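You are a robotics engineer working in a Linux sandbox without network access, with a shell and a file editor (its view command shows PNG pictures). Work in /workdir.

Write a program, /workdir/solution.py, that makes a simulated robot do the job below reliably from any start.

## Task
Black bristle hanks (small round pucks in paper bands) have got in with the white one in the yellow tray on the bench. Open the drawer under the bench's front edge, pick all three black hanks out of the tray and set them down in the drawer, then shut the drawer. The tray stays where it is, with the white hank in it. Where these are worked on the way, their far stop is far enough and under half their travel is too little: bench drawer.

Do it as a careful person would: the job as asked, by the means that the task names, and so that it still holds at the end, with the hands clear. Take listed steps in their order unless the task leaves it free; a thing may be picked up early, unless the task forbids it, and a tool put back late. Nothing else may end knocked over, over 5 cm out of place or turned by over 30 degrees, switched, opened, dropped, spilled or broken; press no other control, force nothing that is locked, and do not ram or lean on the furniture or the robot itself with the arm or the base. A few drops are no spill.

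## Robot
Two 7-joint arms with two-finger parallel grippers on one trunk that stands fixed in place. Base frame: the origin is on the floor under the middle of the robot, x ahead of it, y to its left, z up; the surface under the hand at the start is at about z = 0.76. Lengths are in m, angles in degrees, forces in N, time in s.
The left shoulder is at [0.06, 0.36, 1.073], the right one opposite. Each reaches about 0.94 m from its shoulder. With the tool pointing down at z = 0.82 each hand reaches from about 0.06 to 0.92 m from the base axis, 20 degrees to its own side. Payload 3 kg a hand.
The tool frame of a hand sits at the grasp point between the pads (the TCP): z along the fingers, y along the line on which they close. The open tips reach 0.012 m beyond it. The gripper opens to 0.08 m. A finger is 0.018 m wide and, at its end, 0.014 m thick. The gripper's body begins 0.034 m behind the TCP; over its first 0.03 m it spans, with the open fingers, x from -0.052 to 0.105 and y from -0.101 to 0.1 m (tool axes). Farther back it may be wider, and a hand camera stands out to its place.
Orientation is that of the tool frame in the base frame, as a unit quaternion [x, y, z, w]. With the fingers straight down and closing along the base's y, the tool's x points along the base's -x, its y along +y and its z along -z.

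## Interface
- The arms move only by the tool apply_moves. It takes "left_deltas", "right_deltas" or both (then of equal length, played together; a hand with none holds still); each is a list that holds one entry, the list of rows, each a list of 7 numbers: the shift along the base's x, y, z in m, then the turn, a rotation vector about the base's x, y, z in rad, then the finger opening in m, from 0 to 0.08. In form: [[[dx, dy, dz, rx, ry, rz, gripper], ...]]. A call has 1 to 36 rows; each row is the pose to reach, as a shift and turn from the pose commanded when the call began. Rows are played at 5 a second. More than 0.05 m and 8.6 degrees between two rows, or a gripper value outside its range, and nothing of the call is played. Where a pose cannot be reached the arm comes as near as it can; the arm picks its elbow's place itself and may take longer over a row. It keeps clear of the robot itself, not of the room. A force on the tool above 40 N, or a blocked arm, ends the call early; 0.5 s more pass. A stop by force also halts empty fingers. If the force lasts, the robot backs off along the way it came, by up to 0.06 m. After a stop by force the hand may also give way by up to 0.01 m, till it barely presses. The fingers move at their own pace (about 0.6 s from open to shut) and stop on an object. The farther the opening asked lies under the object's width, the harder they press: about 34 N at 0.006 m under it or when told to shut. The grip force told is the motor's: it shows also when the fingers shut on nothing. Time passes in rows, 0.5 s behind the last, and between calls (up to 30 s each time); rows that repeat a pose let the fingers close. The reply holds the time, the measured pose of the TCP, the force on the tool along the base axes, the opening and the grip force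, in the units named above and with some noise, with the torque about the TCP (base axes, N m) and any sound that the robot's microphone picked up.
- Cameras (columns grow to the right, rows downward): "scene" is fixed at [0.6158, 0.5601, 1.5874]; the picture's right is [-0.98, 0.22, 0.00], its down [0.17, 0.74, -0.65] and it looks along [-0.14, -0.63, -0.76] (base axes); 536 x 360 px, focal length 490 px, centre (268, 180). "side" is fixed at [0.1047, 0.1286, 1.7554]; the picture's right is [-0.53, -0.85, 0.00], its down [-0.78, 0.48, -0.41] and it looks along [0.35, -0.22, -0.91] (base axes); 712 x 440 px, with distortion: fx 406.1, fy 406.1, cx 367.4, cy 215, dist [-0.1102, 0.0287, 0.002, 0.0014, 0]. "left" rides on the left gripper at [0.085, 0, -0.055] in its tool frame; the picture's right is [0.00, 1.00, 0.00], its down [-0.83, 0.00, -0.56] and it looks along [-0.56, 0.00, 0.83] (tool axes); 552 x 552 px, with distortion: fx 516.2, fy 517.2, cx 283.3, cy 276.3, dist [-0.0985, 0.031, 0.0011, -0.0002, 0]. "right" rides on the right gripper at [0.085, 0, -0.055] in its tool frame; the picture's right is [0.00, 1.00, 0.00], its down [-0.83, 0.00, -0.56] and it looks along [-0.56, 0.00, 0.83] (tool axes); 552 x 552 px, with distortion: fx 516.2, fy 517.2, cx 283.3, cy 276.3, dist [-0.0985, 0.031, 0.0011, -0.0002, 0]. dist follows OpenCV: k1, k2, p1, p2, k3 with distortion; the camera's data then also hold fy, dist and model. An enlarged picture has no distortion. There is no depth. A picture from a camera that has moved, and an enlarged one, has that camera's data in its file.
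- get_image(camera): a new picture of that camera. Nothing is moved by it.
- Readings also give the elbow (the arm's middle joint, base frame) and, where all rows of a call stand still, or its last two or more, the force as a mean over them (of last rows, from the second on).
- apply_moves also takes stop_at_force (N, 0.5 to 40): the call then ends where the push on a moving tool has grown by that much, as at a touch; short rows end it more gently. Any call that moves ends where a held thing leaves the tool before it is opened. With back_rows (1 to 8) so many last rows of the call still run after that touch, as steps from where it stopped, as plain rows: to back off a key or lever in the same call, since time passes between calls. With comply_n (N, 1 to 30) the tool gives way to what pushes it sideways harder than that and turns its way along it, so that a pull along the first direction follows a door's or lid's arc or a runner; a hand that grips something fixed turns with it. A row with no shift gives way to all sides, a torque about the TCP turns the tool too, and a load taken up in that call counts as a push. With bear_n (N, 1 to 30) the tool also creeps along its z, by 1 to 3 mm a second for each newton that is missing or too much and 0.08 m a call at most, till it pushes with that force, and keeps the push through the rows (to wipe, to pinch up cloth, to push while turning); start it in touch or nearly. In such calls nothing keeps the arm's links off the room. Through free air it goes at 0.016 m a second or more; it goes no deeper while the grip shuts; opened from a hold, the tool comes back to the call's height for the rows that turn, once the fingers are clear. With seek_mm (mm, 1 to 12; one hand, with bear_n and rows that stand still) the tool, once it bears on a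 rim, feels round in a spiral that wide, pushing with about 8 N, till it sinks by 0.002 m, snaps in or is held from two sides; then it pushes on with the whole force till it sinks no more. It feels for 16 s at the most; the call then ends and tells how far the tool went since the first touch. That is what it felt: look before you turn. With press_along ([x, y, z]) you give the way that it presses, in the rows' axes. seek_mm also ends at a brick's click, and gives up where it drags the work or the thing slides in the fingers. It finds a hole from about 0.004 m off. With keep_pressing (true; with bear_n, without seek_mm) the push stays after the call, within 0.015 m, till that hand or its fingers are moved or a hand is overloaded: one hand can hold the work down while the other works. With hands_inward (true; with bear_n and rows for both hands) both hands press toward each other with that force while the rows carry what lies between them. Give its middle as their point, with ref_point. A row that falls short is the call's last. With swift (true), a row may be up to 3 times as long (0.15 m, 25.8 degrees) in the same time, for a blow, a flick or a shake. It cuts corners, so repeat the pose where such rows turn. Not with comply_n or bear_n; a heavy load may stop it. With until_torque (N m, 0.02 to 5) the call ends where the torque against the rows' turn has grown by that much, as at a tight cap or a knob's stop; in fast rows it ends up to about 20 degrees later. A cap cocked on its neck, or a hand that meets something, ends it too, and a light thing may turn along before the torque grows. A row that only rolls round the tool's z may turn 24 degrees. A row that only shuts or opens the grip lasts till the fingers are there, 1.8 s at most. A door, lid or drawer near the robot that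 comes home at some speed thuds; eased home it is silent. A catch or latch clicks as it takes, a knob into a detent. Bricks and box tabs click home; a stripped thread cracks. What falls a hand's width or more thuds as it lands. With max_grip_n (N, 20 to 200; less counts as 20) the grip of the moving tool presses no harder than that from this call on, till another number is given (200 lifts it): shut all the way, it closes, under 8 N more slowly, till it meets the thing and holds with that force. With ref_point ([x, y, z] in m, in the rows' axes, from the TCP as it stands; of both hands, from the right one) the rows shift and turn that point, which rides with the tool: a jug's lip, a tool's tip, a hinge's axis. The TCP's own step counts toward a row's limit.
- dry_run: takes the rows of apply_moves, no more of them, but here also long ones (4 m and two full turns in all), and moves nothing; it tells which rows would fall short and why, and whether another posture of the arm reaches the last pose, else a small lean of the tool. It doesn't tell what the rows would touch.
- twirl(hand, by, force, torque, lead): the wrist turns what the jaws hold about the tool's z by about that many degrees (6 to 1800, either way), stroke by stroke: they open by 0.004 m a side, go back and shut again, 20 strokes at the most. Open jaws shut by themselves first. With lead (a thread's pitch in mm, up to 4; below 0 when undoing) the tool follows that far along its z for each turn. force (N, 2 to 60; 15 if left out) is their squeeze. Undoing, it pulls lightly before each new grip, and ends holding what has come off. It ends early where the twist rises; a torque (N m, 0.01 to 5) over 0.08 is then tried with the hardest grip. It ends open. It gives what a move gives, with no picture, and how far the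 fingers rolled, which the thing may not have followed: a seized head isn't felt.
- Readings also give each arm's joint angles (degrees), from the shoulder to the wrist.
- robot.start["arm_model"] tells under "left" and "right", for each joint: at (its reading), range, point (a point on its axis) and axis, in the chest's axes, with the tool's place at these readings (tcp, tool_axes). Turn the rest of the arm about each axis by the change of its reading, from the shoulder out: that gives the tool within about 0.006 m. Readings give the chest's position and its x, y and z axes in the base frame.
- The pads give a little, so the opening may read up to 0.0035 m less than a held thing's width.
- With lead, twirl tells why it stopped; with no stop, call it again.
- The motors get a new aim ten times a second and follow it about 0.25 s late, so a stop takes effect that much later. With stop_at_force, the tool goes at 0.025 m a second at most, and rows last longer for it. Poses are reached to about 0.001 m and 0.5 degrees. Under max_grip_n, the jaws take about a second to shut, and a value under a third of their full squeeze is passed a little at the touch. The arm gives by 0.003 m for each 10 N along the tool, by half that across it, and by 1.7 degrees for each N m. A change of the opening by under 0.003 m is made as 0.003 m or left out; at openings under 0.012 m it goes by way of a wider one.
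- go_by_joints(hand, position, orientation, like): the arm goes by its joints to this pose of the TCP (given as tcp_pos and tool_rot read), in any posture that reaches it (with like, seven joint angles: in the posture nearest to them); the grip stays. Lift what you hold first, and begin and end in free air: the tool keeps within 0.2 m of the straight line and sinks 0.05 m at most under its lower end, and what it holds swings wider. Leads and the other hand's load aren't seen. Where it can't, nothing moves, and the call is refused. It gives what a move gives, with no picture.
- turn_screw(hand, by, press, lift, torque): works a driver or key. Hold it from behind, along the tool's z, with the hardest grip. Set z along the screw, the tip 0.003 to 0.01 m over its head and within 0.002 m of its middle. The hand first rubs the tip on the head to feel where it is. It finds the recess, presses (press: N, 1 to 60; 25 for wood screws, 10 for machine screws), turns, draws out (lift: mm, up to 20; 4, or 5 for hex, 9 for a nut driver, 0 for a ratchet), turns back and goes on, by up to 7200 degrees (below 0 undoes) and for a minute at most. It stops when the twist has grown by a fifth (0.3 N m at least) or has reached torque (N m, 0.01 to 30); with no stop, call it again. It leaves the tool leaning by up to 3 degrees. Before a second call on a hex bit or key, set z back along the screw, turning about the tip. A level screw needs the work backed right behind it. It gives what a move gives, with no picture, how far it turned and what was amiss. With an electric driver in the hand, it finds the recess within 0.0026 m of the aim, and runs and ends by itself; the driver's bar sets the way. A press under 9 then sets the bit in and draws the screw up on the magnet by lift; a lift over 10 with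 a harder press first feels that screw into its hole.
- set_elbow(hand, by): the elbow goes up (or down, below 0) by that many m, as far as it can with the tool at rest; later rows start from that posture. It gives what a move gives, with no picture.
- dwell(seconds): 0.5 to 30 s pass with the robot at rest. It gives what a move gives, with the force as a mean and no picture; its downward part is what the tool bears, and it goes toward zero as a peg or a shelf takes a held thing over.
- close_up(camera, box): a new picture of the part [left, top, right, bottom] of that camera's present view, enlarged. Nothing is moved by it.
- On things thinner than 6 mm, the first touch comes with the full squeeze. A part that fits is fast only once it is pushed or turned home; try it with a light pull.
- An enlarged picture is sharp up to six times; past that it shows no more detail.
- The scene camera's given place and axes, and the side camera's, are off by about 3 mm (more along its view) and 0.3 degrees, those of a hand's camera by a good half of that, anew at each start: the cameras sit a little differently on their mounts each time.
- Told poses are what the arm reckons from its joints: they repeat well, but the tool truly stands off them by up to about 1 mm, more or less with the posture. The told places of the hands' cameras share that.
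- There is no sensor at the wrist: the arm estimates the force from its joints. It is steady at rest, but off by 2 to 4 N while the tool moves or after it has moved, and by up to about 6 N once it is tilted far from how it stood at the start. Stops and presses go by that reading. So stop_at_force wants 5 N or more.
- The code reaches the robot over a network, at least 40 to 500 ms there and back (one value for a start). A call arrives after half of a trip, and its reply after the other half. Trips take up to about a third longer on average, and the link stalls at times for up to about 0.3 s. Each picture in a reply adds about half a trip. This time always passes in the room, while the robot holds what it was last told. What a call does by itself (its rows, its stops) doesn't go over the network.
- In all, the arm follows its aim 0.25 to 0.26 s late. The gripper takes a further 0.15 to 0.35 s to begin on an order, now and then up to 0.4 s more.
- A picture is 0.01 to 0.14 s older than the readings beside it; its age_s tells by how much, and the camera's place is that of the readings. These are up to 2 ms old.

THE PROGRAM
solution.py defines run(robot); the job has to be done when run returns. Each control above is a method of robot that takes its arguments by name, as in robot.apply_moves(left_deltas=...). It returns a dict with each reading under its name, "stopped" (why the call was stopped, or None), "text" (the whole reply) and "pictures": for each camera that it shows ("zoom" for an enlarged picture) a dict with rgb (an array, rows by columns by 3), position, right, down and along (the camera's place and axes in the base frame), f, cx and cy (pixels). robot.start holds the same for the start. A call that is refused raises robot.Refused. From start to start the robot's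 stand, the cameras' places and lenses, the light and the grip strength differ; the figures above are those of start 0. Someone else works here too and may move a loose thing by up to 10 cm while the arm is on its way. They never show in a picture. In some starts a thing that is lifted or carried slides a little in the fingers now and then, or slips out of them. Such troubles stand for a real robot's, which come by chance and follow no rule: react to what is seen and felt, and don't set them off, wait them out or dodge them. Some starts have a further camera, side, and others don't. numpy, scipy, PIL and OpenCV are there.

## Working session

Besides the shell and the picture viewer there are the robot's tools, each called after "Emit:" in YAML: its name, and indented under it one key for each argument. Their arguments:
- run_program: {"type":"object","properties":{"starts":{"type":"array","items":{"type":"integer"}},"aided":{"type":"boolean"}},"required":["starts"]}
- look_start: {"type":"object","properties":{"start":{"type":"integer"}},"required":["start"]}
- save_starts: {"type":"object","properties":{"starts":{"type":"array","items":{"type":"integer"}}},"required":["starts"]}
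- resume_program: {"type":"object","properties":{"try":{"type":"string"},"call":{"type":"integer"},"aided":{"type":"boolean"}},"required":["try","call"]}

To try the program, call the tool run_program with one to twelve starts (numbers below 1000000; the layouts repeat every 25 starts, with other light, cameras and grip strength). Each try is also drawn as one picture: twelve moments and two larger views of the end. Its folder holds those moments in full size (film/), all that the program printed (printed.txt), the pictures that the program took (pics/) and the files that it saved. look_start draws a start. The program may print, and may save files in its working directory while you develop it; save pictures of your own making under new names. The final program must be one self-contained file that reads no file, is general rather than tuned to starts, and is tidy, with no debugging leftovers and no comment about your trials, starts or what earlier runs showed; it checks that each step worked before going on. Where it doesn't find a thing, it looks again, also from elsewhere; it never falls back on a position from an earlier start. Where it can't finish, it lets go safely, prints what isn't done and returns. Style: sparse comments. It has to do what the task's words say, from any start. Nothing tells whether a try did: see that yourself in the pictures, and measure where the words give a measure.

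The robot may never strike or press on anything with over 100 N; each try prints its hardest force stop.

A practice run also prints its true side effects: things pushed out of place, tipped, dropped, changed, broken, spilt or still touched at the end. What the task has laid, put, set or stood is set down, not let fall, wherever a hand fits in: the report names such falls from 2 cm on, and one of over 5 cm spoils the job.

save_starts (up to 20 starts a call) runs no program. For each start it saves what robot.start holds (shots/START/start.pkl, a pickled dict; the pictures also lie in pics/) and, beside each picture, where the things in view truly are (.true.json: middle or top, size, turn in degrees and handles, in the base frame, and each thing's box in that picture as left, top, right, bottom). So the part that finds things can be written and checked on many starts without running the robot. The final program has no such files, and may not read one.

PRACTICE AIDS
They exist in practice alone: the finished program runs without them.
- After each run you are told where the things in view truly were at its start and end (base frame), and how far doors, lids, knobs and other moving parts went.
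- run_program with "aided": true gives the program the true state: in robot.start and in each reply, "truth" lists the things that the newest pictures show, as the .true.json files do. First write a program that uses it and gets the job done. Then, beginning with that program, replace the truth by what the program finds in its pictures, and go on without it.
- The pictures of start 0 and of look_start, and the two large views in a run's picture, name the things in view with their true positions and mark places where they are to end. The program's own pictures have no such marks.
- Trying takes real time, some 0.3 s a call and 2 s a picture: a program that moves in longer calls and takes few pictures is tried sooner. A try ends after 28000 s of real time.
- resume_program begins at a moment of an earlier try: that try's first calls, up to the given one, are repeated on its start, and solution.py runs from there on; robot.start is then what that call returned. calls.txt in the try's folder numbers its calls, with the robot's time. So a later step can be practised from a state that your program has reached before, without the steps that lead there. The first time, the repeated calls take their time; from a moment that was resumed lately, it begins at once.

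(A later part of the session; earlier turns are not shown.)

Emit:
run_program:
  starts: [115,116,117,118,119,120,121,122,123,124,125,126]
  aided: false

```text
start 115: the program ran to its end; ended at 304 s after 118 calls; force stops 0; side effects: none; picture: runs/022_start115/film.png
truly, at the start (base frame, m): bench drawer middle [0.658, -0.02, 0.669], slid to 0.0 (shut 0.0, open 0.25); black bristle hank middle [0.705, -0.006, 0.778], turned -90.0 degrees; black bristle hank middle [0.705, 0.078, 0.778], turned -90.0 degrees; black bristle hank middle [0.805, -0.006, 0.778], turned -90.0 degrees; paper band middle [0.705, -0.006, 0.778], turned -90.0 degrees; dotted arm cloth middle [0.86, -0.242, 0.766], its own corners [[0.797, -0.109, 0.763], [0.825, -0.381, 0.763], [0.83, -0.382, 0.769], [0.803, -0.111, 0.769]], 53% lying open; paper band middle [0.705, 0.078, 0.778], turned -90.0 degrees; paper band middle [0.805, -0.006, 0.778], turned -90.0 degrees; yellow hank tray middle [0.753, 0.036, 0.782], turned -90.0 degrees; hairpin wire middle [0.94, -0.221, 0.762], turned -83.0 degrees; hairpin wire middle [0.939, -0.228, 0.76], turned -81.0 degrees; hairpin wire middle [0.944, -0.22, 0.763], turned -81.0 degrees; hairpin wire middle [0.946, -0.216, 0.764], turned -84.0 degrees; hairpin wire middle [0.951, -0.221, 0.765], turned -82.0 degrees; hairpin wire middle [0.952, -0.231, 0.767], turned -82.0 degrees; hairpin wire middle [0.954, -0.226, 0.766], turned -85.0 degrees
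truly, at the end (base frame, m): bench drawer middle [0.658, -0.02, 0.669], slid to -0.0 (shut 0.0, open 0.25); black bristle hank middle [0.646, 0.053, 0.662], turned -135.0 degrees; black bristle hank middle [0.644, -0.097, 0.662], turned -35.0 degrees; black bristle hank middle [0.716, -0.097, 0.662], turned -140.0 degrees
truly, parts that move: bench drawer slides from 0 (shut) to 250 (open) mm: 0 at the start, 0 to 243.1 on the way, -0 at the end; blue rod lock knob turns from 0 (shut) to 120 (open) degrees: -0 at the start, -0 to -0 on the way, -0 at the end; taped feeder weight slides from 50 (shut) to 158 (open) mm: 49.4 at the start, 49.4 to 49.4 on the way, 49.4 at the end; black feeder lever turns from 0 (shut) to 8 (open) degrees: -0 at the start, -0 to -0 on the way, -0 at the end; picker slide slides from 0 (shut) to 22 (open) mm: -0 at the start, -0 to -0 on the way, -0 at the end; white clamp lever turns from 0 (shut) to 60 (open) degrees: 0 at the start, 0 to 0 on the way, 0 at the end

start 116: the program ran to its end; ended at 283 s after 120 calls; force stops 0; side effects: none; picture: runs/022_start116/film.png
truly, at the start (base frame, m): bench drawer middle [0.708, -0.07, 0.669], slid to 0.0 (shut 0.0, open 0.25); black bristle hank middle [0.755, -0.056, 0.778], turned -90.0 degrees; black bristle hank middle [0.755, 0.028, 0.778], turned -90.0 degrees; black bristle hank middle [0.855, -0.056, 0.778], turned -90.0 degrees; paper band middle [0.755, 0.028, 0.778], turned -90.0 degrees; blue rod lock knob middle [1.019, 0.264, 0.996], turned to -0.0 degrees (shut 0.0, open 120.0); paper band middle [0.755, -0.056, 0.778], turned -90.0 degrees; taped feeder weight middle [1.045, 0.215, 1.162], slid to 0.0494 (shut 0.05, open 0.158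); bristle hank middle [0.855, 0.028, 0.778], turned -90.0 degrees; paper band middle [0.855, 0.028, 0.778], turned -90.0 degrees; yellow hank tray middle [0.803, -0.014, 0.782], turned -90.0 degrees; black feeder lever middle [0.972, 0.264, 0.831], turned to -0.0 degrees (shut 0.0, open 8.0); bristle hank middle [0.9, 0.322, 0.774], turned -20.0 degrees; paper band middle [0.9, 0.322, 0.774], turned -20.0 degrees
truly, at the end (base frame, m): bench drawer middle [0.708, -0.07, 0.669], slid to -0.0 (shut 0.0, open 0.25); black bristle hank middle [0.657, 0.004, 0.662], turned -135.0 degrees; black bristle hank middle [0.717, -0.16, 0.662], turned -81.0 degrees; black bristle hank middle [0.748, -0.009, 0.662], turned -120.0 degrees
truly, parts that move: bench drawer slides from 0 (shut) to 250 (open) mm: 0 at the start, 0 to 243.6 on the way, -0 at the end; blue rod lock knob turns from 0 (shut) to 120 (open) degrees: -0 at the start, -0 to -0 on the way, -0 at the end; taped feeder weight slides from 50 (shut) to 158 (open) mm: 49.4 at the start, 49.4 to 49.4 on the way, 49.4 at the end; black feeder lever turns from 0 (shut) to 8 (open) degrees: -0 at the start, -0 to -0 on the way, -0 at the end; picker slide slides from 0 (shut) to 22 (open) mm: -0 at the start, -0 to -0 on the way, -0 at the end; white clamp lever turns from 0 (shut) to 60 (open) degrees: 0 at the start, 0 to 0 on the way, 0 at the end

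start 117: the program ran to its end; ended at 323 s after 120 calls; force stops 0; side effects: none; picture: runs/022_start117/film.png
truly, at the start (base frame, m): bench drawer middle [0.708, -0.07, 0.669], slid to 0.0 (shut 0.0, open 0.25); black bristle hank middle [0.755, -0.056, 0.778], turned -90.0 degrees; black bristle hank middle [0.755, 0.028, 0.778], turned -90.0 degrees; black bristle hank middle [0.855, -0.056, 0.778], turned -90.0 degrees; paper band middle [0.755, 0.028, 0.778], turned -90.0 degrees; paper band middle [0.755, -0.056, 0.778], turned -90.0 degrees; yellow hank tray middle [0.803, -0.014, 0.782], turned -90.0 degrees
truly, at the end (base frame, m): bench drawer middle [0.708, -0.07, 0.669], slid to 0.0 (shut 0.0, open 0.25); black bristle hank middle [0.658, -0.145, 0.662], turned -135.0 degrees; black bristle hank middle [0.727, -0.16, 0.662], turned -180.0 degrees; black bristle hank middle [0.747, -0.011, 0.662], turned -120.0 degrees
truly, parts that move: bench drawer slides from 0 (shut) to 250 (open) mm: 0 at the start, 0 to 243.9 on the way, 0 at the end; blue rod lock knob turns from 0 (shut) to 120 (open) degrees: -0 at the start, -0 to -0 on the way, -0 at the end; taped feeder weight slides from 50 (shut) to 158 (open) mm: 49.4 at the start, 49.4 to 49.4 on the way, 49.4 at the end; black feeder lever turns from 0 (shut) to 8 (open) degrees: -0 at the start, -0 to -0 on the way, -0 at the end; picker slide slides from 0 (shut) to 22 (open) mm: -0 at the start, -0 to -0 on the way, -0 at the end; white clamp lever turns from 0 (shut) to 60 (open) degrees: 0 at the start, 0 to 0 on the way, 0 at the end

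start 118: the program ran to its end; ended at 265 s after 118 calls; force stops 0; side effects: none; picture: runs/022_start118/film.png
truly, at the start (base frame, m): bench drawer middle [0.658, -0.02, 0.669], slid to 0.0 (shut 0.0, open 0.25); black bristle hank middle [0.705, -0.006, 0.778], turned -90.0 degrees; black bristle hank middle [0.705, 0.078, 0.778], turned -90.0 degrees; black bristle hank middle [0.805, -0.006, 0.778], turned -90.0 degrees; paper band middle [0.705, -0.006, 0.778], turned -90.0 degrees; paper band middle [0.705, 0.078, 0.778], turned -90.0 degrees; dotted arm cloth middle [0.86, -0.242, 0.766], its own corners [[0.797, -0.109, 0.763], [0.825, -0.381, 0.763], [0.83, -0.382, 0.769], [0.803, -0.111, 0.769]], 53% lying open
truly, at the end (base frame, m): bench drawer middle [0.658, -0.02, 0.669], slid to 0.0 (shut 0.0, open 0.25); black bristle hank middle [0.646, 0.054, 0.662], turned -135.0 degrees; black bristle hank middle [0.645, -0.097, 0.662], turned -35.0 degrees; black bristle hank middle [0.715, -0.096, 0.662], turned -140.0 degrees
truly, parts that move: bench drawer slides from 0 (shut) to 250 (open) mm: 0 at the start, 0 to 242.5 on the way, 0 at the end; blue rod lock knob turns from 0 (shut) to 120 (open) degrees: -0 at the start, -0 to -0 on the way, -0 at the end; taped feeder weight slides from 50 (shut) to 158 (open) mm: 49.4 at the start, 49.4 to 49.4 on the way, 49.4 at the end; black feeder lever turns from 0 (shut) to 8 (open) degrees: -0 at the start, -0 to -0 on the way, -0 at the end; picker slide slides from 0 (shut) to 22 (open) mm: -0 at the start, -0 to -0 on the way, -0 at the end; white clamp lever turns from 0 (shut) to 60 (open) degrees: 0 at the start, 0 to 0 on the way, 0 at the end

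start 119: the program ran to its end; ended at 320 s after 138 calls; force stops 0; side effects: none; picture: runs/022_start119/film.png
truly, at the start (base frame, m): bench drawer middle [0.708, -0.07, 0.669], slid to 0.0 (shut 0.0, open 0.25); black bristle hank middle [0.755, -0.056, 0.778], turned -90.0 degrees; black bristle hank middle [0.755, 0.028, 0.778], turned -90.0 degrees; black bristle hank middle [0.855, -0.056, 0.778], turned -90.0 degrees; paper band middle [0.755, 0.028, 0.778], turned -90.0 degrees; paper band middle [0.755, -0.056, 0.778], turned -90.0 degrees; yellow hank tray middle [0.803, -0.014, 0.782], turned -90.0 degrees; bristle hank middle [0.855, 0.028, 0.778], turned -90.0 degrees; paper band middle [0.855, 0.028, 0.778], turned -90.0 degrees; blue rod lock knob middle [1.019, 0.264, 0.996], turned to -0.0 degrees (shut 0.0, open 120.0); dotted arm cloth middle [0.91, -0.292, 0.766], its own corners [[0.847, -0.159, 0.763], [0.875, -0.431, 0.763], [0.88, -0.432, 0.769], [0.853, -0.161, 0.769]], 53% lying open; taped feeder weight middle [1.045, 0.215, 1.162], slid to 0.0494 (shut 0.05, open 0.158); black feeder lever middle [0.972, 0.264, 0.831], turned to -0.0 degrees (shut 0.0, open 8.0); bristle hank middle [0.9, 0.322, 0.774], turned -20.0 degrees; paper band middle [0.9, 0.322, 0.774], turned -20.0 degrees; paper band middle [0.855, -0.056, 0.778], turned -90.0 degrees
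truly, at the end (base frame, m): bench drawer middle [0.708, -0.07, 0.669], slid to -0.0 (shut 0.0, open 0.25); black bristle hank middle [0.718, -0.001, 0.662], turned -121.0 degrees; black bristle hank middle [0.729, -0.164, 0.662], turned -180.0 degrees; black bristle hank middle [0.659, -0.133, 0.662], turned 29.0 degrees
truly, parts that move: bench drawer slides from 0 (shut) to 250 (open) mm: 0 at the start, 0 to 241.4 on the way, -0 at the end; blue rod lock knob turns from 0 (shut) to 120 (open) degrees: -0 at the start, -0 to -0 on the way, -0 at the end; taped feeder weight slides from 50 (shut) to 158 (open) mm: 49.4 at the start, 49.4 to 49.4 on the way, 49.4 at the end; black feeder lever turns from 0 (shut) to 8 (open) degrees: -0 at the start, -0 to -0 on the way, -0 at the end; picker slide slides from 0 (shut) to 22 (open) mm: -0 at the start, -0 to -0 on the way, -0 at the end; white clamp lever turns from 0 (shut) to 60 (open) degrees: 0 at the start, 0 to 0 on the way, 0 at the end
Moving a hank: the hank slipped out of the fingers

start 120: the program ran to its end; ended at 302 s after 118 calls; force stops 0; side effects: none; picture: runs/022_start120/film.png
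truly, at the start (base frame, m): bench drawer middle [0.658, -0.02, 0.669], slid to 0.0 (shut 0.0, open 0.25); black bristle hank middle [0.705, -0.006, 0.778], turned -90.0 degrees; black bristle hank middle [0.705, 0.078, 0.778], turned -90.0 degrees; black bristle hank middle [0.805, -0.006, 0.778], turned -90.0 degrees; paper band middle [0.705, 0.078, 0.778], turned -90.0 degrees; yellow hank tray middle [0.753, 0.036, 0.782], turned -90.0 degrees; bristle hank middle [0.805, 0.078, 0.778], turned -90.0 degrees; paper band middle [0.805, 0.078, 0.778], turned -90.0 degrees; paper band middle [0.705, -0.006, 0.778], turned -90.0 degrees; bristle hank middle [0.85, 0.372, 0.774], turned -20.0 degrees; paper band middle [0.85, 0.372, 0.774], turned -20.0 degrees; black feeder lever middle [0.922, 0.314, 0.831], turned to -0.0 degrees (shut 0.0, open 8.0); dotted arm cloth middle [0.86, -0.242, 0.766], its own corners [[0.797, -0.109, 0.763], [0.825, -0.381, 0.763], [0.83, -0.382, 0.769], [0.803, -0.111, 0.769]], 53% lying open; blue rod lock knob middle [0.969, 0.314, 0.996], turned to -0.0 degrees (shut 0.0, open 120.0); paper band middle [0.805, -0.006, 0.778], turned -90.0 degrees; bristle hank middle [0.868, 0.435, 0.774], turned -90.0 degrees
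truly, at the end (base frame, m): bench drawer middle [0.658, -0.02, 0.669], slid to -0.0 (shut 0.0, open 0.25); black bristle hank middle [0.646, 0.056, 0.662], turned -135.0 degrees; black bristle hank middle [0.648, -0.095, 0.662], turned -35.0 degrees; black bristle hank middle [0.718, -0.065, 0.662], turned -140.0 degrees
truly, parts that move: bench drawer slides from 0 (shut) to 250 (open) mm: 0 at the start, 0 to 242.2 on the way, -0 at the end; black feeder lever turns from 0 (shut) to 8 (open) degrees: -0 at the start, -0 to -0 on the way, -0 at the end; blue rod lock knob turns from 0 (shut) to 120 (open) degrees: -0 at the start, -0 to -0 on the way, -0 at the end; taped feeder weight slides from 50 (shut) to 158 (open) mm: 49.4 at the start, 49.4 to 49.4 on the way, 49.4 at the end; picker slide slides from 0 (shut) to 22 (open) mm: -0 at the start, -0 to -0 on the way, -0 at the end; white clamp lever turns from 0 (shut) to 60 (open) degrees: 0 at the start, 0 to 0 on the way, 0 at the end

start 121: the program ran to its end; ended at 268 s after 118 calls; force stops 0; side effects: none; picture: runs/022_start121/film.png
truly, at the start (base frame, m): bench drawer middle [0.658, -0.02, 0.669], slid to 0.0 (shut 0.0, open 0.25); black bristle hank middle [0.705, -0.006, 0.778], turned -90.0 degrees; black bristle hank middle [0.705, 0.078, 0.778], turned -90.0 degrees; black bristle hank middle [0.805, -0.006, 0.778], turned -90.0 degrees; paper band middle [0.705, 0.078, 0.778], turned -90.0 degrees; paper band middle [0.705, -0.006, 0.778], turned -90.0 degrees; yellow hank tray middle [0.753, 0.036, 0.782], turned -90.0 degrees; bristle hank middle [0.805, 0.078, 0.778], turned -90.0 degrees; paper band middle [0.805, 0.078, 0.778], turned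 -90.0 degrees; paper band middle [0.805, -0.006, 0.778], turned -90.0 degrees; dotted arm cloth middle [0.86, -0.242, 0.766], its own corners [[0.797, -0.109, 0.763], [0.825, -0.381, 0.763], [0.83, -0.382, 0.769], [0.803, -0.111, 0.769]], 53% lying open; bristle hank middle [0.85, 0.372, 0.774], turned -20.0 degrees; paper band middle [0.85, 0.372, 0.774], turned -20.0 degrees; black feeder lever middle [0.922, 0.314, 0.831], turned to -0.0 degrees (shut 0.0, open 8.0); blue rod lock knob middle [0.969, 0.314, 0.996], turned to -0.0 degrees (shut 0.0, open 120.0); hairpin wire middle [0.939, -0.228, 0.76], turned -81.0 degrees
truly, at the end (base frame, m): bench drawer middle [0.658, -0.02, 0.669], slid to 0.0 (shut 0.0, open 0.25); black bristle hank middle [0.646, 0.054, 0.662], turned -135.0 degrees; black bristle hank middle [0.643, -0.096, 0.662], turned -35.0 degrees; black bristle hank middle [0.715, -0.096, 0.662], turned -140.0 degrees
truly, parts that move: bench drawer slides from 0 (shut) to 250 (open) mm: 0 at the start, 0 to 243.4 on the way, 0 at the end; black feeder lever turns from 0 (shut) to 8 (open) degrees: -0 at the start, -0 to -0 on the way, -0 at the end; blue rod lock knob turns from 0 (shut) to 120 (open) degrees: -0 at the start, -0 to -0 on the way, -0 at the end; taped feeder weight slides from 50 (shut) to 158 (open) mm: 49.4 at the start, 49.4 to 49.4 on the way, 49.4 at the end; picker slide slides from 0 (shut) to 22 (open) mm: -0 at the start, -0 to -0 on the way, -0 at the end

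start 122: the program ran to its end; ended at 283 s after 118 calls; force stops 0; side effects: none; picture: runs/022_start122/film.png
truly, at the start (base frame, m): bench drawer middle [0.658, -0.02, 0.669], slid to 0.0 (shut 0.0, open 0.25); black bristle hank middle [0.705, -0.006, 0.778], turned -90.0 degrees; black bristle hank middle [0.705, 0.078, 0.778], turned -90.0 degrees; black bristle hank middle [0.805, -0.006, 0.778], turned -90.0 degrees; paper band middle [0.705, 0.078, 0.778], turned -90.0 degrees; paper band middle [0.705, -0.006, 0.778], turned -90.0 degrees; yellow hank tray middle [0.753, 0.036, 0.782], turned -90.0 degrees; bristle hank middle [0.805, 0.078, 0.778], turned -90.0 degrees; paper band middle [0.805, 0.078, 0.778], turned -90.0 degrees; paper band middle [0.805, -0.006, 0.778], turned -90.0 degrees; dotted arm cloth middle [0.86, -0.242, 0.766], its own corners [[0.797, -0.109, 0.763], [0.825, -0.381, 0.763], [0.83, -0.382, 0.769], [0.803, -0.111, 0.769]], 53% lying open; bristle hank middle [0.85, 0.372, 0.774], turned -20.0 degrees; paper band middle [0.85, 0.372, 0.774], turned -20.0 degrees; black feeder lever middle [0.922, 0.314, 0.831], turned to -0.0 degrees (shut 0.0, open 8.0)
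truly, at the end (base frame, m): bench drawer middle [0.658, -0.02, 0.669], slid to 0.0 (shut 0.0, open 0.25); black bristle hank middle [0.647, 0.055, 0.662], turned -135.0 degrees; black bristle hank middle [0.647, -0.095, 0.662], turned -35.0 degrees; black bristle hank middle [0.716, -0.095, 0.662], turned -140.0 degrees
truly, parts that move: bench drawer slides from 0 (shut) to 250 (open) mm: 0 at the start, 0 to 243.2 on the way, 0 at the end; black feeder lever turns from 0 (shut) to 8 (open) degrees: -0 at the start, -0 to -0 on the way, -0 at the end; taped feeder weight slides from 50 (shut) to 158 (open) mm: 49.4 at the start, 49.4 to 49.4 on the way, 49.4 at the end; picker slide slides from 0 (shut) to 22 (open) mm: -0 at the start, -0 to -0 on the way, -0 at the end; white clamp lever turns from 0 (shut) to 60 (open) degrees: 0 at the start, 0 to 0 on the way, 0 at the end

start 123: the program ran to its end; ended at 280 s after 118 calls; force stops 0; side effects: none; picture: runs/022_start123/film.png
truly, at the start (base frame, m): bench drawer middle [0.658, -0.02, 0.669], slid to 0.0 (shut 0.0, open 0.25); black bristle hank middle [0.705, -0.006, 0.778], turned -90.0 degrees; black bristle hank middle [0.705, 0.078, 0.778], turned -90.0 degrees; black bristle hank middle [0.805, -0.006, 0.778], turned -90.0 degrees; dotted arm cloth middle [0.86, -0.242, 0.766], its own corners [[0.797, -0.109, 0.763], [0.825, -0.381, 0.763], [0.83, -0.382, 0.769], [0.803, -0.111, 0.769]], 53% lying open; paper band middle [0.705, 0.078, 0.778], turned -90.0 degrees; paper band middle [0.705, -0.006, 0.778], turned -90.0 degrees; paper band middle [0.805, -0.006, 0.778], turned -90.0 degrees; yellow hank tray middle [0.753, 0.036, 0.782], turned -90.0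 degrees; bristle hank middle [0.85, 0.372, 0.774], turned -20.0 degrees; paper band middle [0.85, 0.372, 0.774], turned -20.0 degrees; hairpin wire middle [0.939, -0.228, 0.76], turned -81.0 degrees; hairpin wire middle [0.94, -0.221, 0.762], turned -83.0 degrees; hairpin wire middle [0.944, -0.22, 0.763], turned -81.0 degrees; hairpin wire middle [0.946, -0.216, 0.764], turned -84.0 degrees; hairpin wire middle [0.952, -0.231, 0.767], turned -82.0 degrees
truly, at the end (base frame, m): bench drawer middle [0.658, -0.02, 0.669], slid to -0.0 (shut 0.0, open 0.25); black bristle hank middle [0.61, 0.055, 0.662], turned -135.0 degrees; black bristle hank middle [0.607, -0.095, 0.662], turned -35.0 degrees; black bristle hank middle [0.688, -0.111, 0.662], turned 175.0 degrees
truly, parts that move: bench drawer slides from 0 (shut) to 250 (open) mm: 0 at the start, 0 to 242.8 on the way, -0 at the end; blue rod lock knob turns from 0 (shut) to 120 (open) degrees: -0 at the start, -0 to -0 on the way, -0 at the end; taped feeder weight slides from 50 (shut) to 158 (open) mm: 49.4 at the start, 49.4 to 49.4 on the way, 49.4 at the end; black feeder lever turns from 0 (shut) to 8 (open) degrees: -0 at the start, -0 to -0 on the way, -0 at the end; picker slide slides from 0 (shut) to 22 (open) mm: -0 at the start, -0 to -0 on the way, -0 at the end; white clamp lever turns from 0 (shut) to 60 (open) degrees: 0 at the start, 0 to 0 on the way, 0 at the end

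start 124: the program ran to its end; ended at 308 s after 118 calls; force stops 0; side effects: none; picture: runs/022_start124/film.png
truly, at the start (base frame, m): bench drawer middle [0.658, -0.02, 0.669], slid to 0.0 (shut 0.0, open 0.25); black bristle hank middle [0.705, -0.006, 0.778], turned -90.0 degrees; black bristle hank middle [0.705, 0.078, 0.778], turned -90.0 degrees; black bristle hank middle [0.805, -0.006, 0.778], turned -90.0 degrees; paper band middle [0.705, 0.078, 0.778], turned -90.0 degrees; paper band middle [0.705, -0.006, 0.778], turned -90.0 degrees; yellow hank tray middle [0.753, 0.036, 0.782], turned -90.0 degrees; bristle hank middle [0.805, 0.078, 0.778], turned -90.0 degrees; paper band middle [0.805, 0.078, 0.778], turned -90.0 degrees; bristle hank middle [0.85, 0.372, 0.774], turned -20.0 degrees; paper band middle [0.85, 0.372, 0.774], turned -20.0 degrees; black feeder lever middle [0.922, 0.314, 0.831], turned to -0.0 degrees (shut 0.0, open 8.0); paper band middle [0.805, -0.006, 0.778], turned -90.0 degrees
truly, at the end (base frame, m): bench drawer middle [0.658, -0.02, 0.669], slid to -0.0 (shut 0.0, open 0.25); black bristle hank middle [0.647, 0.053, 0.662], turned -135.0 degrees; black bristle hank middle [0.647, -0.097, 0.662], turned -35.0 degrees; black bristle hank middle [0.717, -0.097, 0.662], turned -140.0 degrees
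truly, parts that move: bench drawer slides from 0 (shut) to 250 (open) mm: 0 at the start, 0 to 242.4 on the way, -0 at the end; black feeder lever turns from 0 (shut) to 8 (open) degrees: -0 at the start, -0 to -0 on the way, -0 at the end; picker slide slides from 0 (shut) to 22 (open) mm: -0 at the start, -0 to -0 on the way, -0 at the end; white clamp lever turns from 0 (shut) to 60 (open) degrees: 0 at the start, 0 to 0 on the way, 0 at the end

start 125: the program ran to its end; ended at 297 s after 118 calls; force stops 0; side effects: none; picture: runs/022_start125/film.png
truly, at the start (base frame, m): bench drawer middle [0.658, -0.07, 0.669], slid to 0.0 (shut 0.0, open 0.25); black bristle hank middle [0.705, -0.056, 0.778], turned -90.0 degrees; black bristle hank middle [0.705, 0.028, 0.778], turned -90.0 degrees; black bristle hank middle [0.805, -0.056, 0.778], turned -90.0 degrees; paper band middle [0.705, 0.028, 0.778], turned -90.0 degrees; paper band middle [0.705, -0.056, 0.778], turned -90.0 degrees; yellow hank tray middle [0.753, -0.014, 0.782], turned -90.0 degrees; bristle hank middle [0.805, 0.028, 0.778], turned -90.0 degrees; paper band middle [0.805, 0.028, 0.778], turned -90.0 degrees
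truly, at the end (base frame, m): bench drawer middle [0.658, -0.07, 0.669], slid to -0.0 (shut 0.0, open 0.25); black bristle hank middle [0.645, 0.005, 0.662], turned -135.0 degrees; black bristle hank middle [0.646, -0.145, 0.662], turned -35.0 degrees; black bristle hank middle [0.717, -0.145, 0.662], turned -35.0 degrees
truly, parts that move: bench drawer slides from 0 (shut) to 250 (open) mm: 0 at the start, 0 to 243.1 on the way, -0 at the end; blue rod lock knob turns from 0 (shut) to 120 (open) degrees: -0 at the start, -0 to -0 on the way, -0 at the end; taped feeder weight slides from 50 (shut) to 158 (open) mm: 49.4 at the start, 49.4 to 49.4 on the way, 49.4 at the end; black feeder lever turns from 0 (shut) to 8 (open) degrees: -0 at the start, -0 to -0 on the way, -0 at the end; picker slide slides from 0 (shut) to 22 (open) mm: -0 at the start, -0 to -0 on the way, -0 at the end; white clamp lever turns from 0 (shut) to 60 (open) degrees: 0 at the start, 0 to 0 on the way, 0 at the end

start 126: the program ran to its end; ended at 319 s after 139 calls; force stops 0; side effects: none; picture: runs/022_start126/film.png
truly, at the start (base frame, m): bench drawer middle [0.658, 0.03, 0.669], slid to 0.0 (shut 0.0, open 0.25); black bristle hank middle [0.705, 0.044, 0.778], turned -90.0 degrees; black bristle hank middle [0.705, 0.128, 0.778], turned -90.0 degrees; black bristle hank middle [0.805, 0.044, 0.778], turned -90.0 degrees; paper band middle [0.705, 0.128, 0.778], turned -90.0 degrees; dotted arm cloth middle [0.86, -0.192, 0.766], its own corners [[0.797, -0.059, 0.763], [0.825, -0.331, 0.763], [0.83, -0.332, 0.769], [0.803, -0.061, 0.769]], 53% lying open; paper band middle [0.705, 0.044, 0.778], turned -90.0 degrees; paper band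 middle [0.805, 0.044, 0.778], turned -90.0 degrees; yellow hank tray middle [0.753, 0.086, 0.782], turned -90.0 degrees; bristle hank middle [0.805, 0.128, 0.778], turned -90.0 degrees; paper band middle [0.805, 0.128, 0.778], turned -90.0 degrees; hairpin wire middle [0.94, -0.171, 0.762], turned -83.0 degrees; hairpin wire middle [0.939, -0.178, 0.76], turned -81.0 degrees; hairpin wire middle [0.944, -0.17, 0.763], turned -81.0 degrees; hairpin wire middle [0.946, -0.166, 0.764], turned -84.0 degrees; hairpin wire middle [0.952, -0.181, 0.767], turned -82.0 degrees
truly, at the end (base frame, m): bench drawer middle [0.658, 0.03, 0.669], slid to -0.0 (shut 0.0, open 0.25); black bristle hank middle [0.644, -0.044, 0.662], turned -145.0 degrees; black bristle hank middle [0.646, 0.106, 0.662], turned -45.0 degrees; black bristle hank middle [0.715, -0.045, 0.662], turned -52.0 degrees
truly, parts that move: bench drawer slides from 0 (shut) to 250 (open) mm: 0 at the start, 0 to 244.2 on the way, -0 at the end; blue rod lock knob turns from 0 (shut) to 120 (open) degrees: -0 at the start, -0 to -0 on the way, -0 at the end; taped feeder weight slides from 50 (shut) to 158 (open) mm: 49.4 at the start, 49.4 to 49.4 on the way, 49.4 at the end; black feeder lever turns from 0 (shut) to 8 (open) degrees: -0 at the start, -0 to -0 on the way, -0 at the end; picker slide slides from 0 (shut) to 22 (open) mm: -0 at the start, -0 to -0 on the way, -0 at the end; white clamp lever turns from 0 (shut) to 60 (open) degrees: 0 at the start, 0 to 0 on the way, 0 at the end
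Moving a hank: the hank slipped out of the fingers
```

```bash
cd /workdir; python - <<'E'
import glob, cv2, numpy as np
tiles=[]
for d in sorted(glob.glob('runs/02[12]_start*')):
    f=sorted(glob.glob(d+'/film/11_*.png'))[-1]
    im=cv2.resize(cv2.imread(f),(402,270),interpolation=cv2.INTER_AREA)
    cv2.putText(im,d[-3:],(4,20),0,0.7,(0,255,255),2)
    tiles.append(im)
cv2.imwrite('dev/ends_final.png',np.vstack([np.hstack(tiles[i:i+4]) for i in range(0,24,4)]))
E
grep -c slipped runs/02[12]_start*/printed.txt | grep -v ':0'; cat runs/02[12]_start*/printed.txt | sort | uniq -c
for d in runs/02[12]_start*; do cmp -s $d/solution.py solution.py || echo differs $d; done; grep -nE "open\(|truth|DEV|pickle|imwrite" solution.py
```

```text
runs/021_start103/printed.txt:2
runs/021_start106/printed.txt:1
runs/021_start107/printed.txt:1
runs/022_start119/printed.txt:1
runs/022_start126/printed.txt:1
      6 Moving a hank: the hank slipped out of the fingers
```

View /workdir/runs/022_start119/film.png

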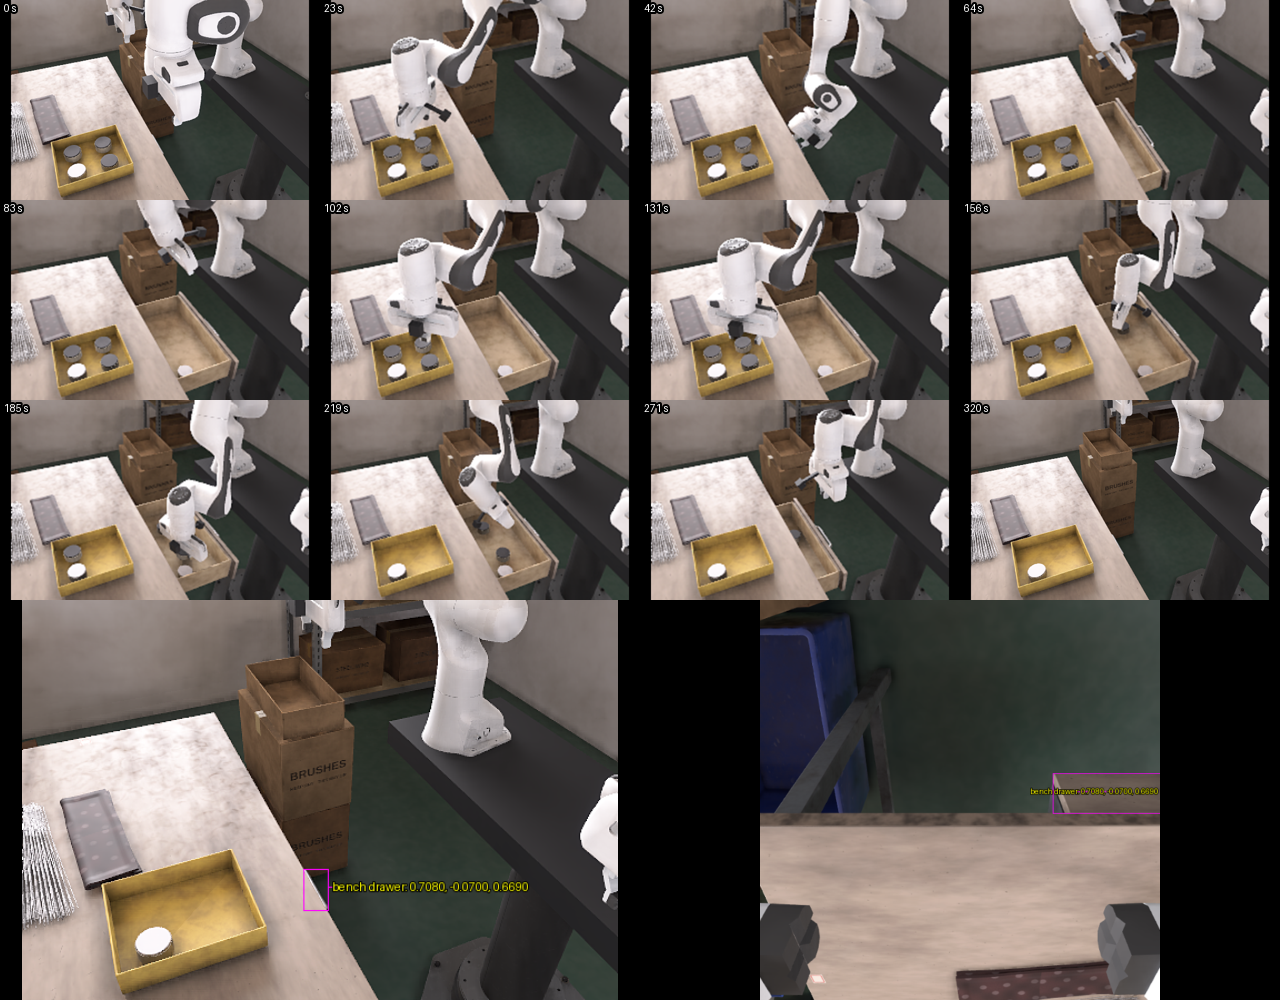

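View /workdir/dev/ends_final.png

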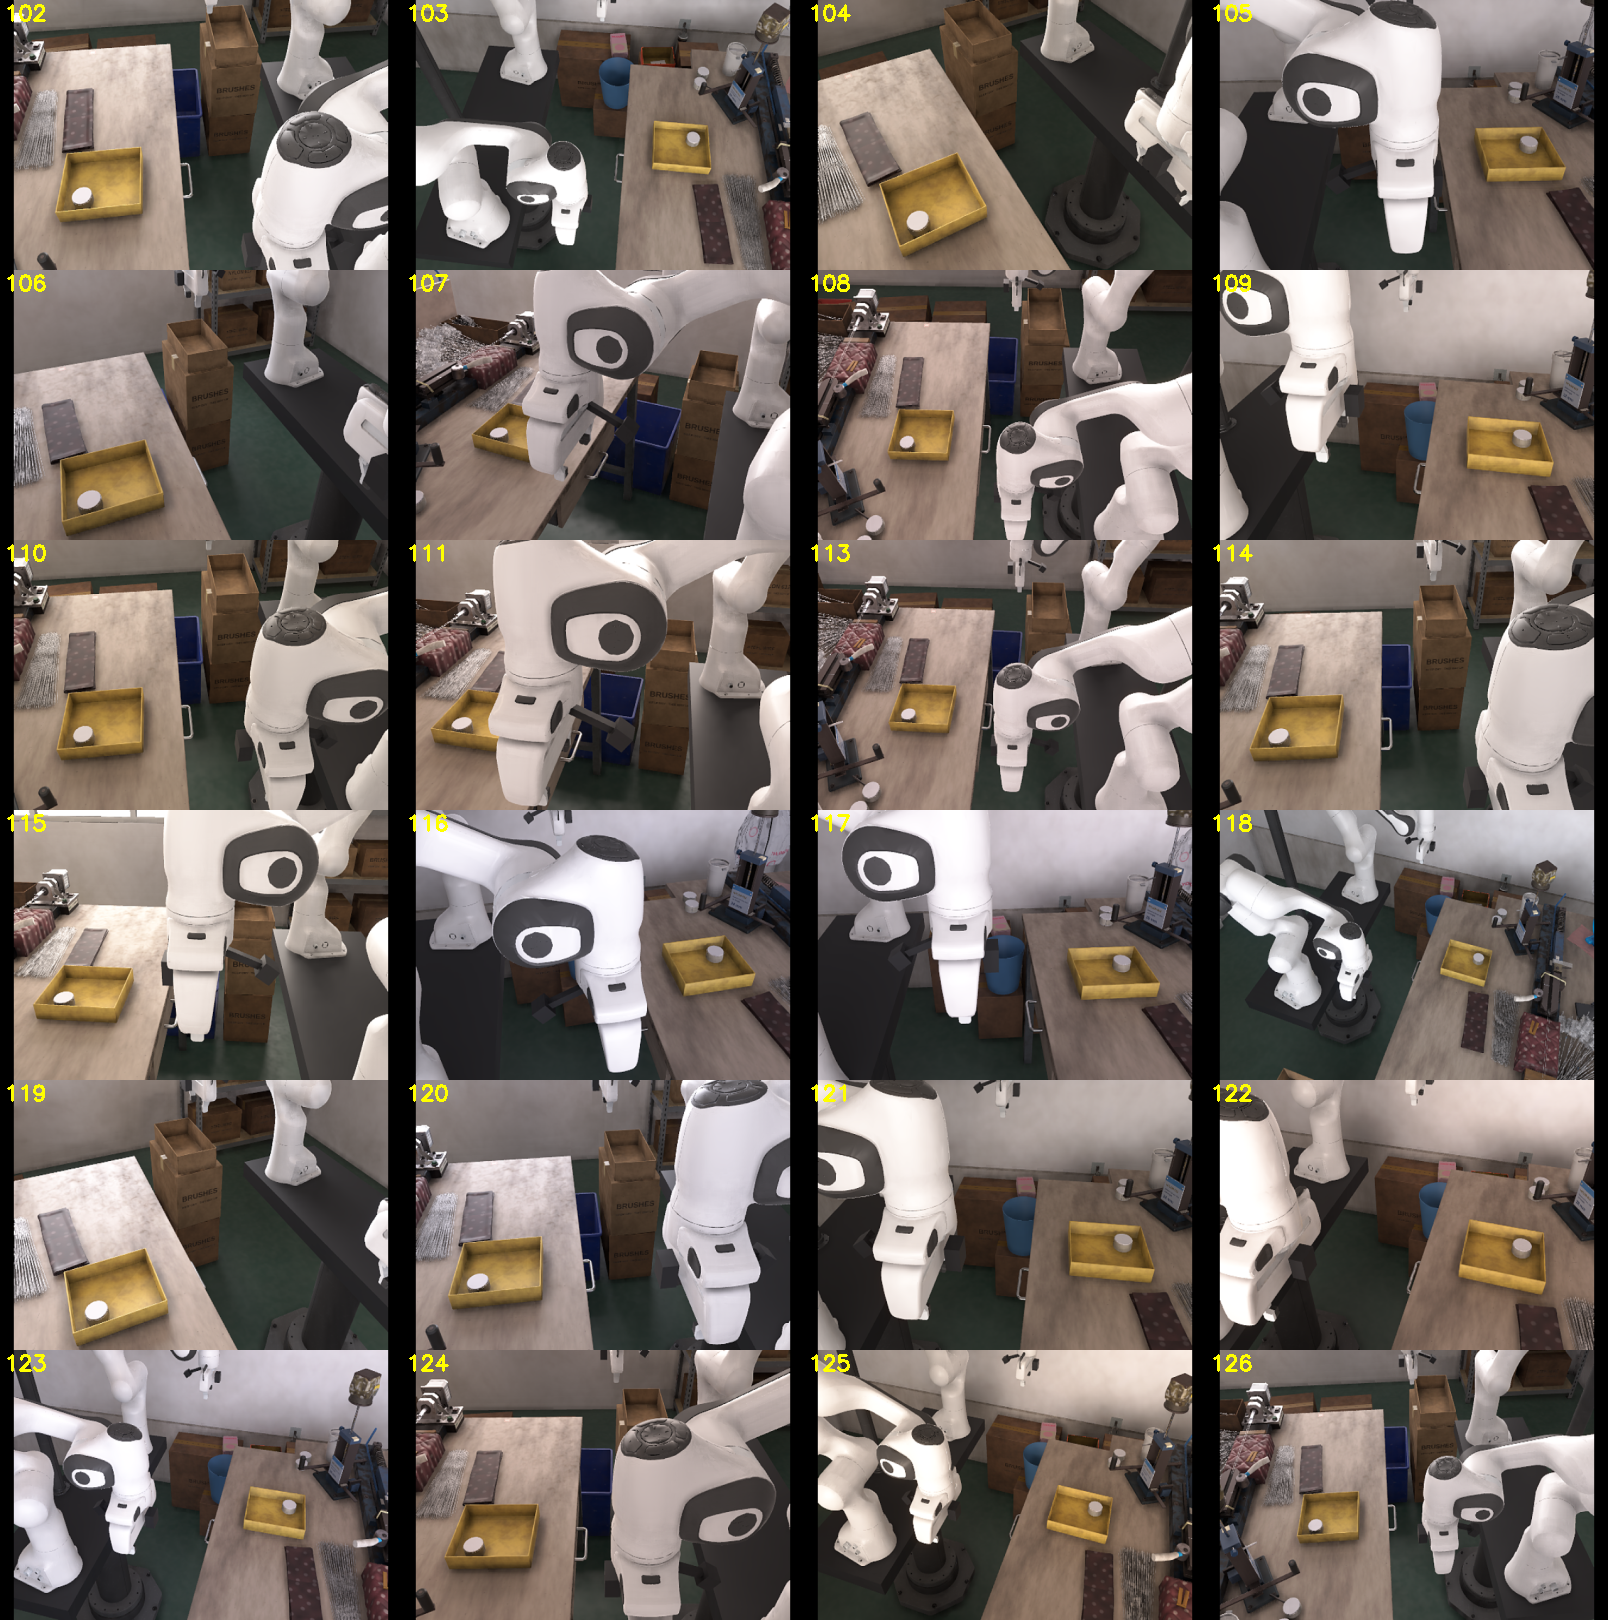

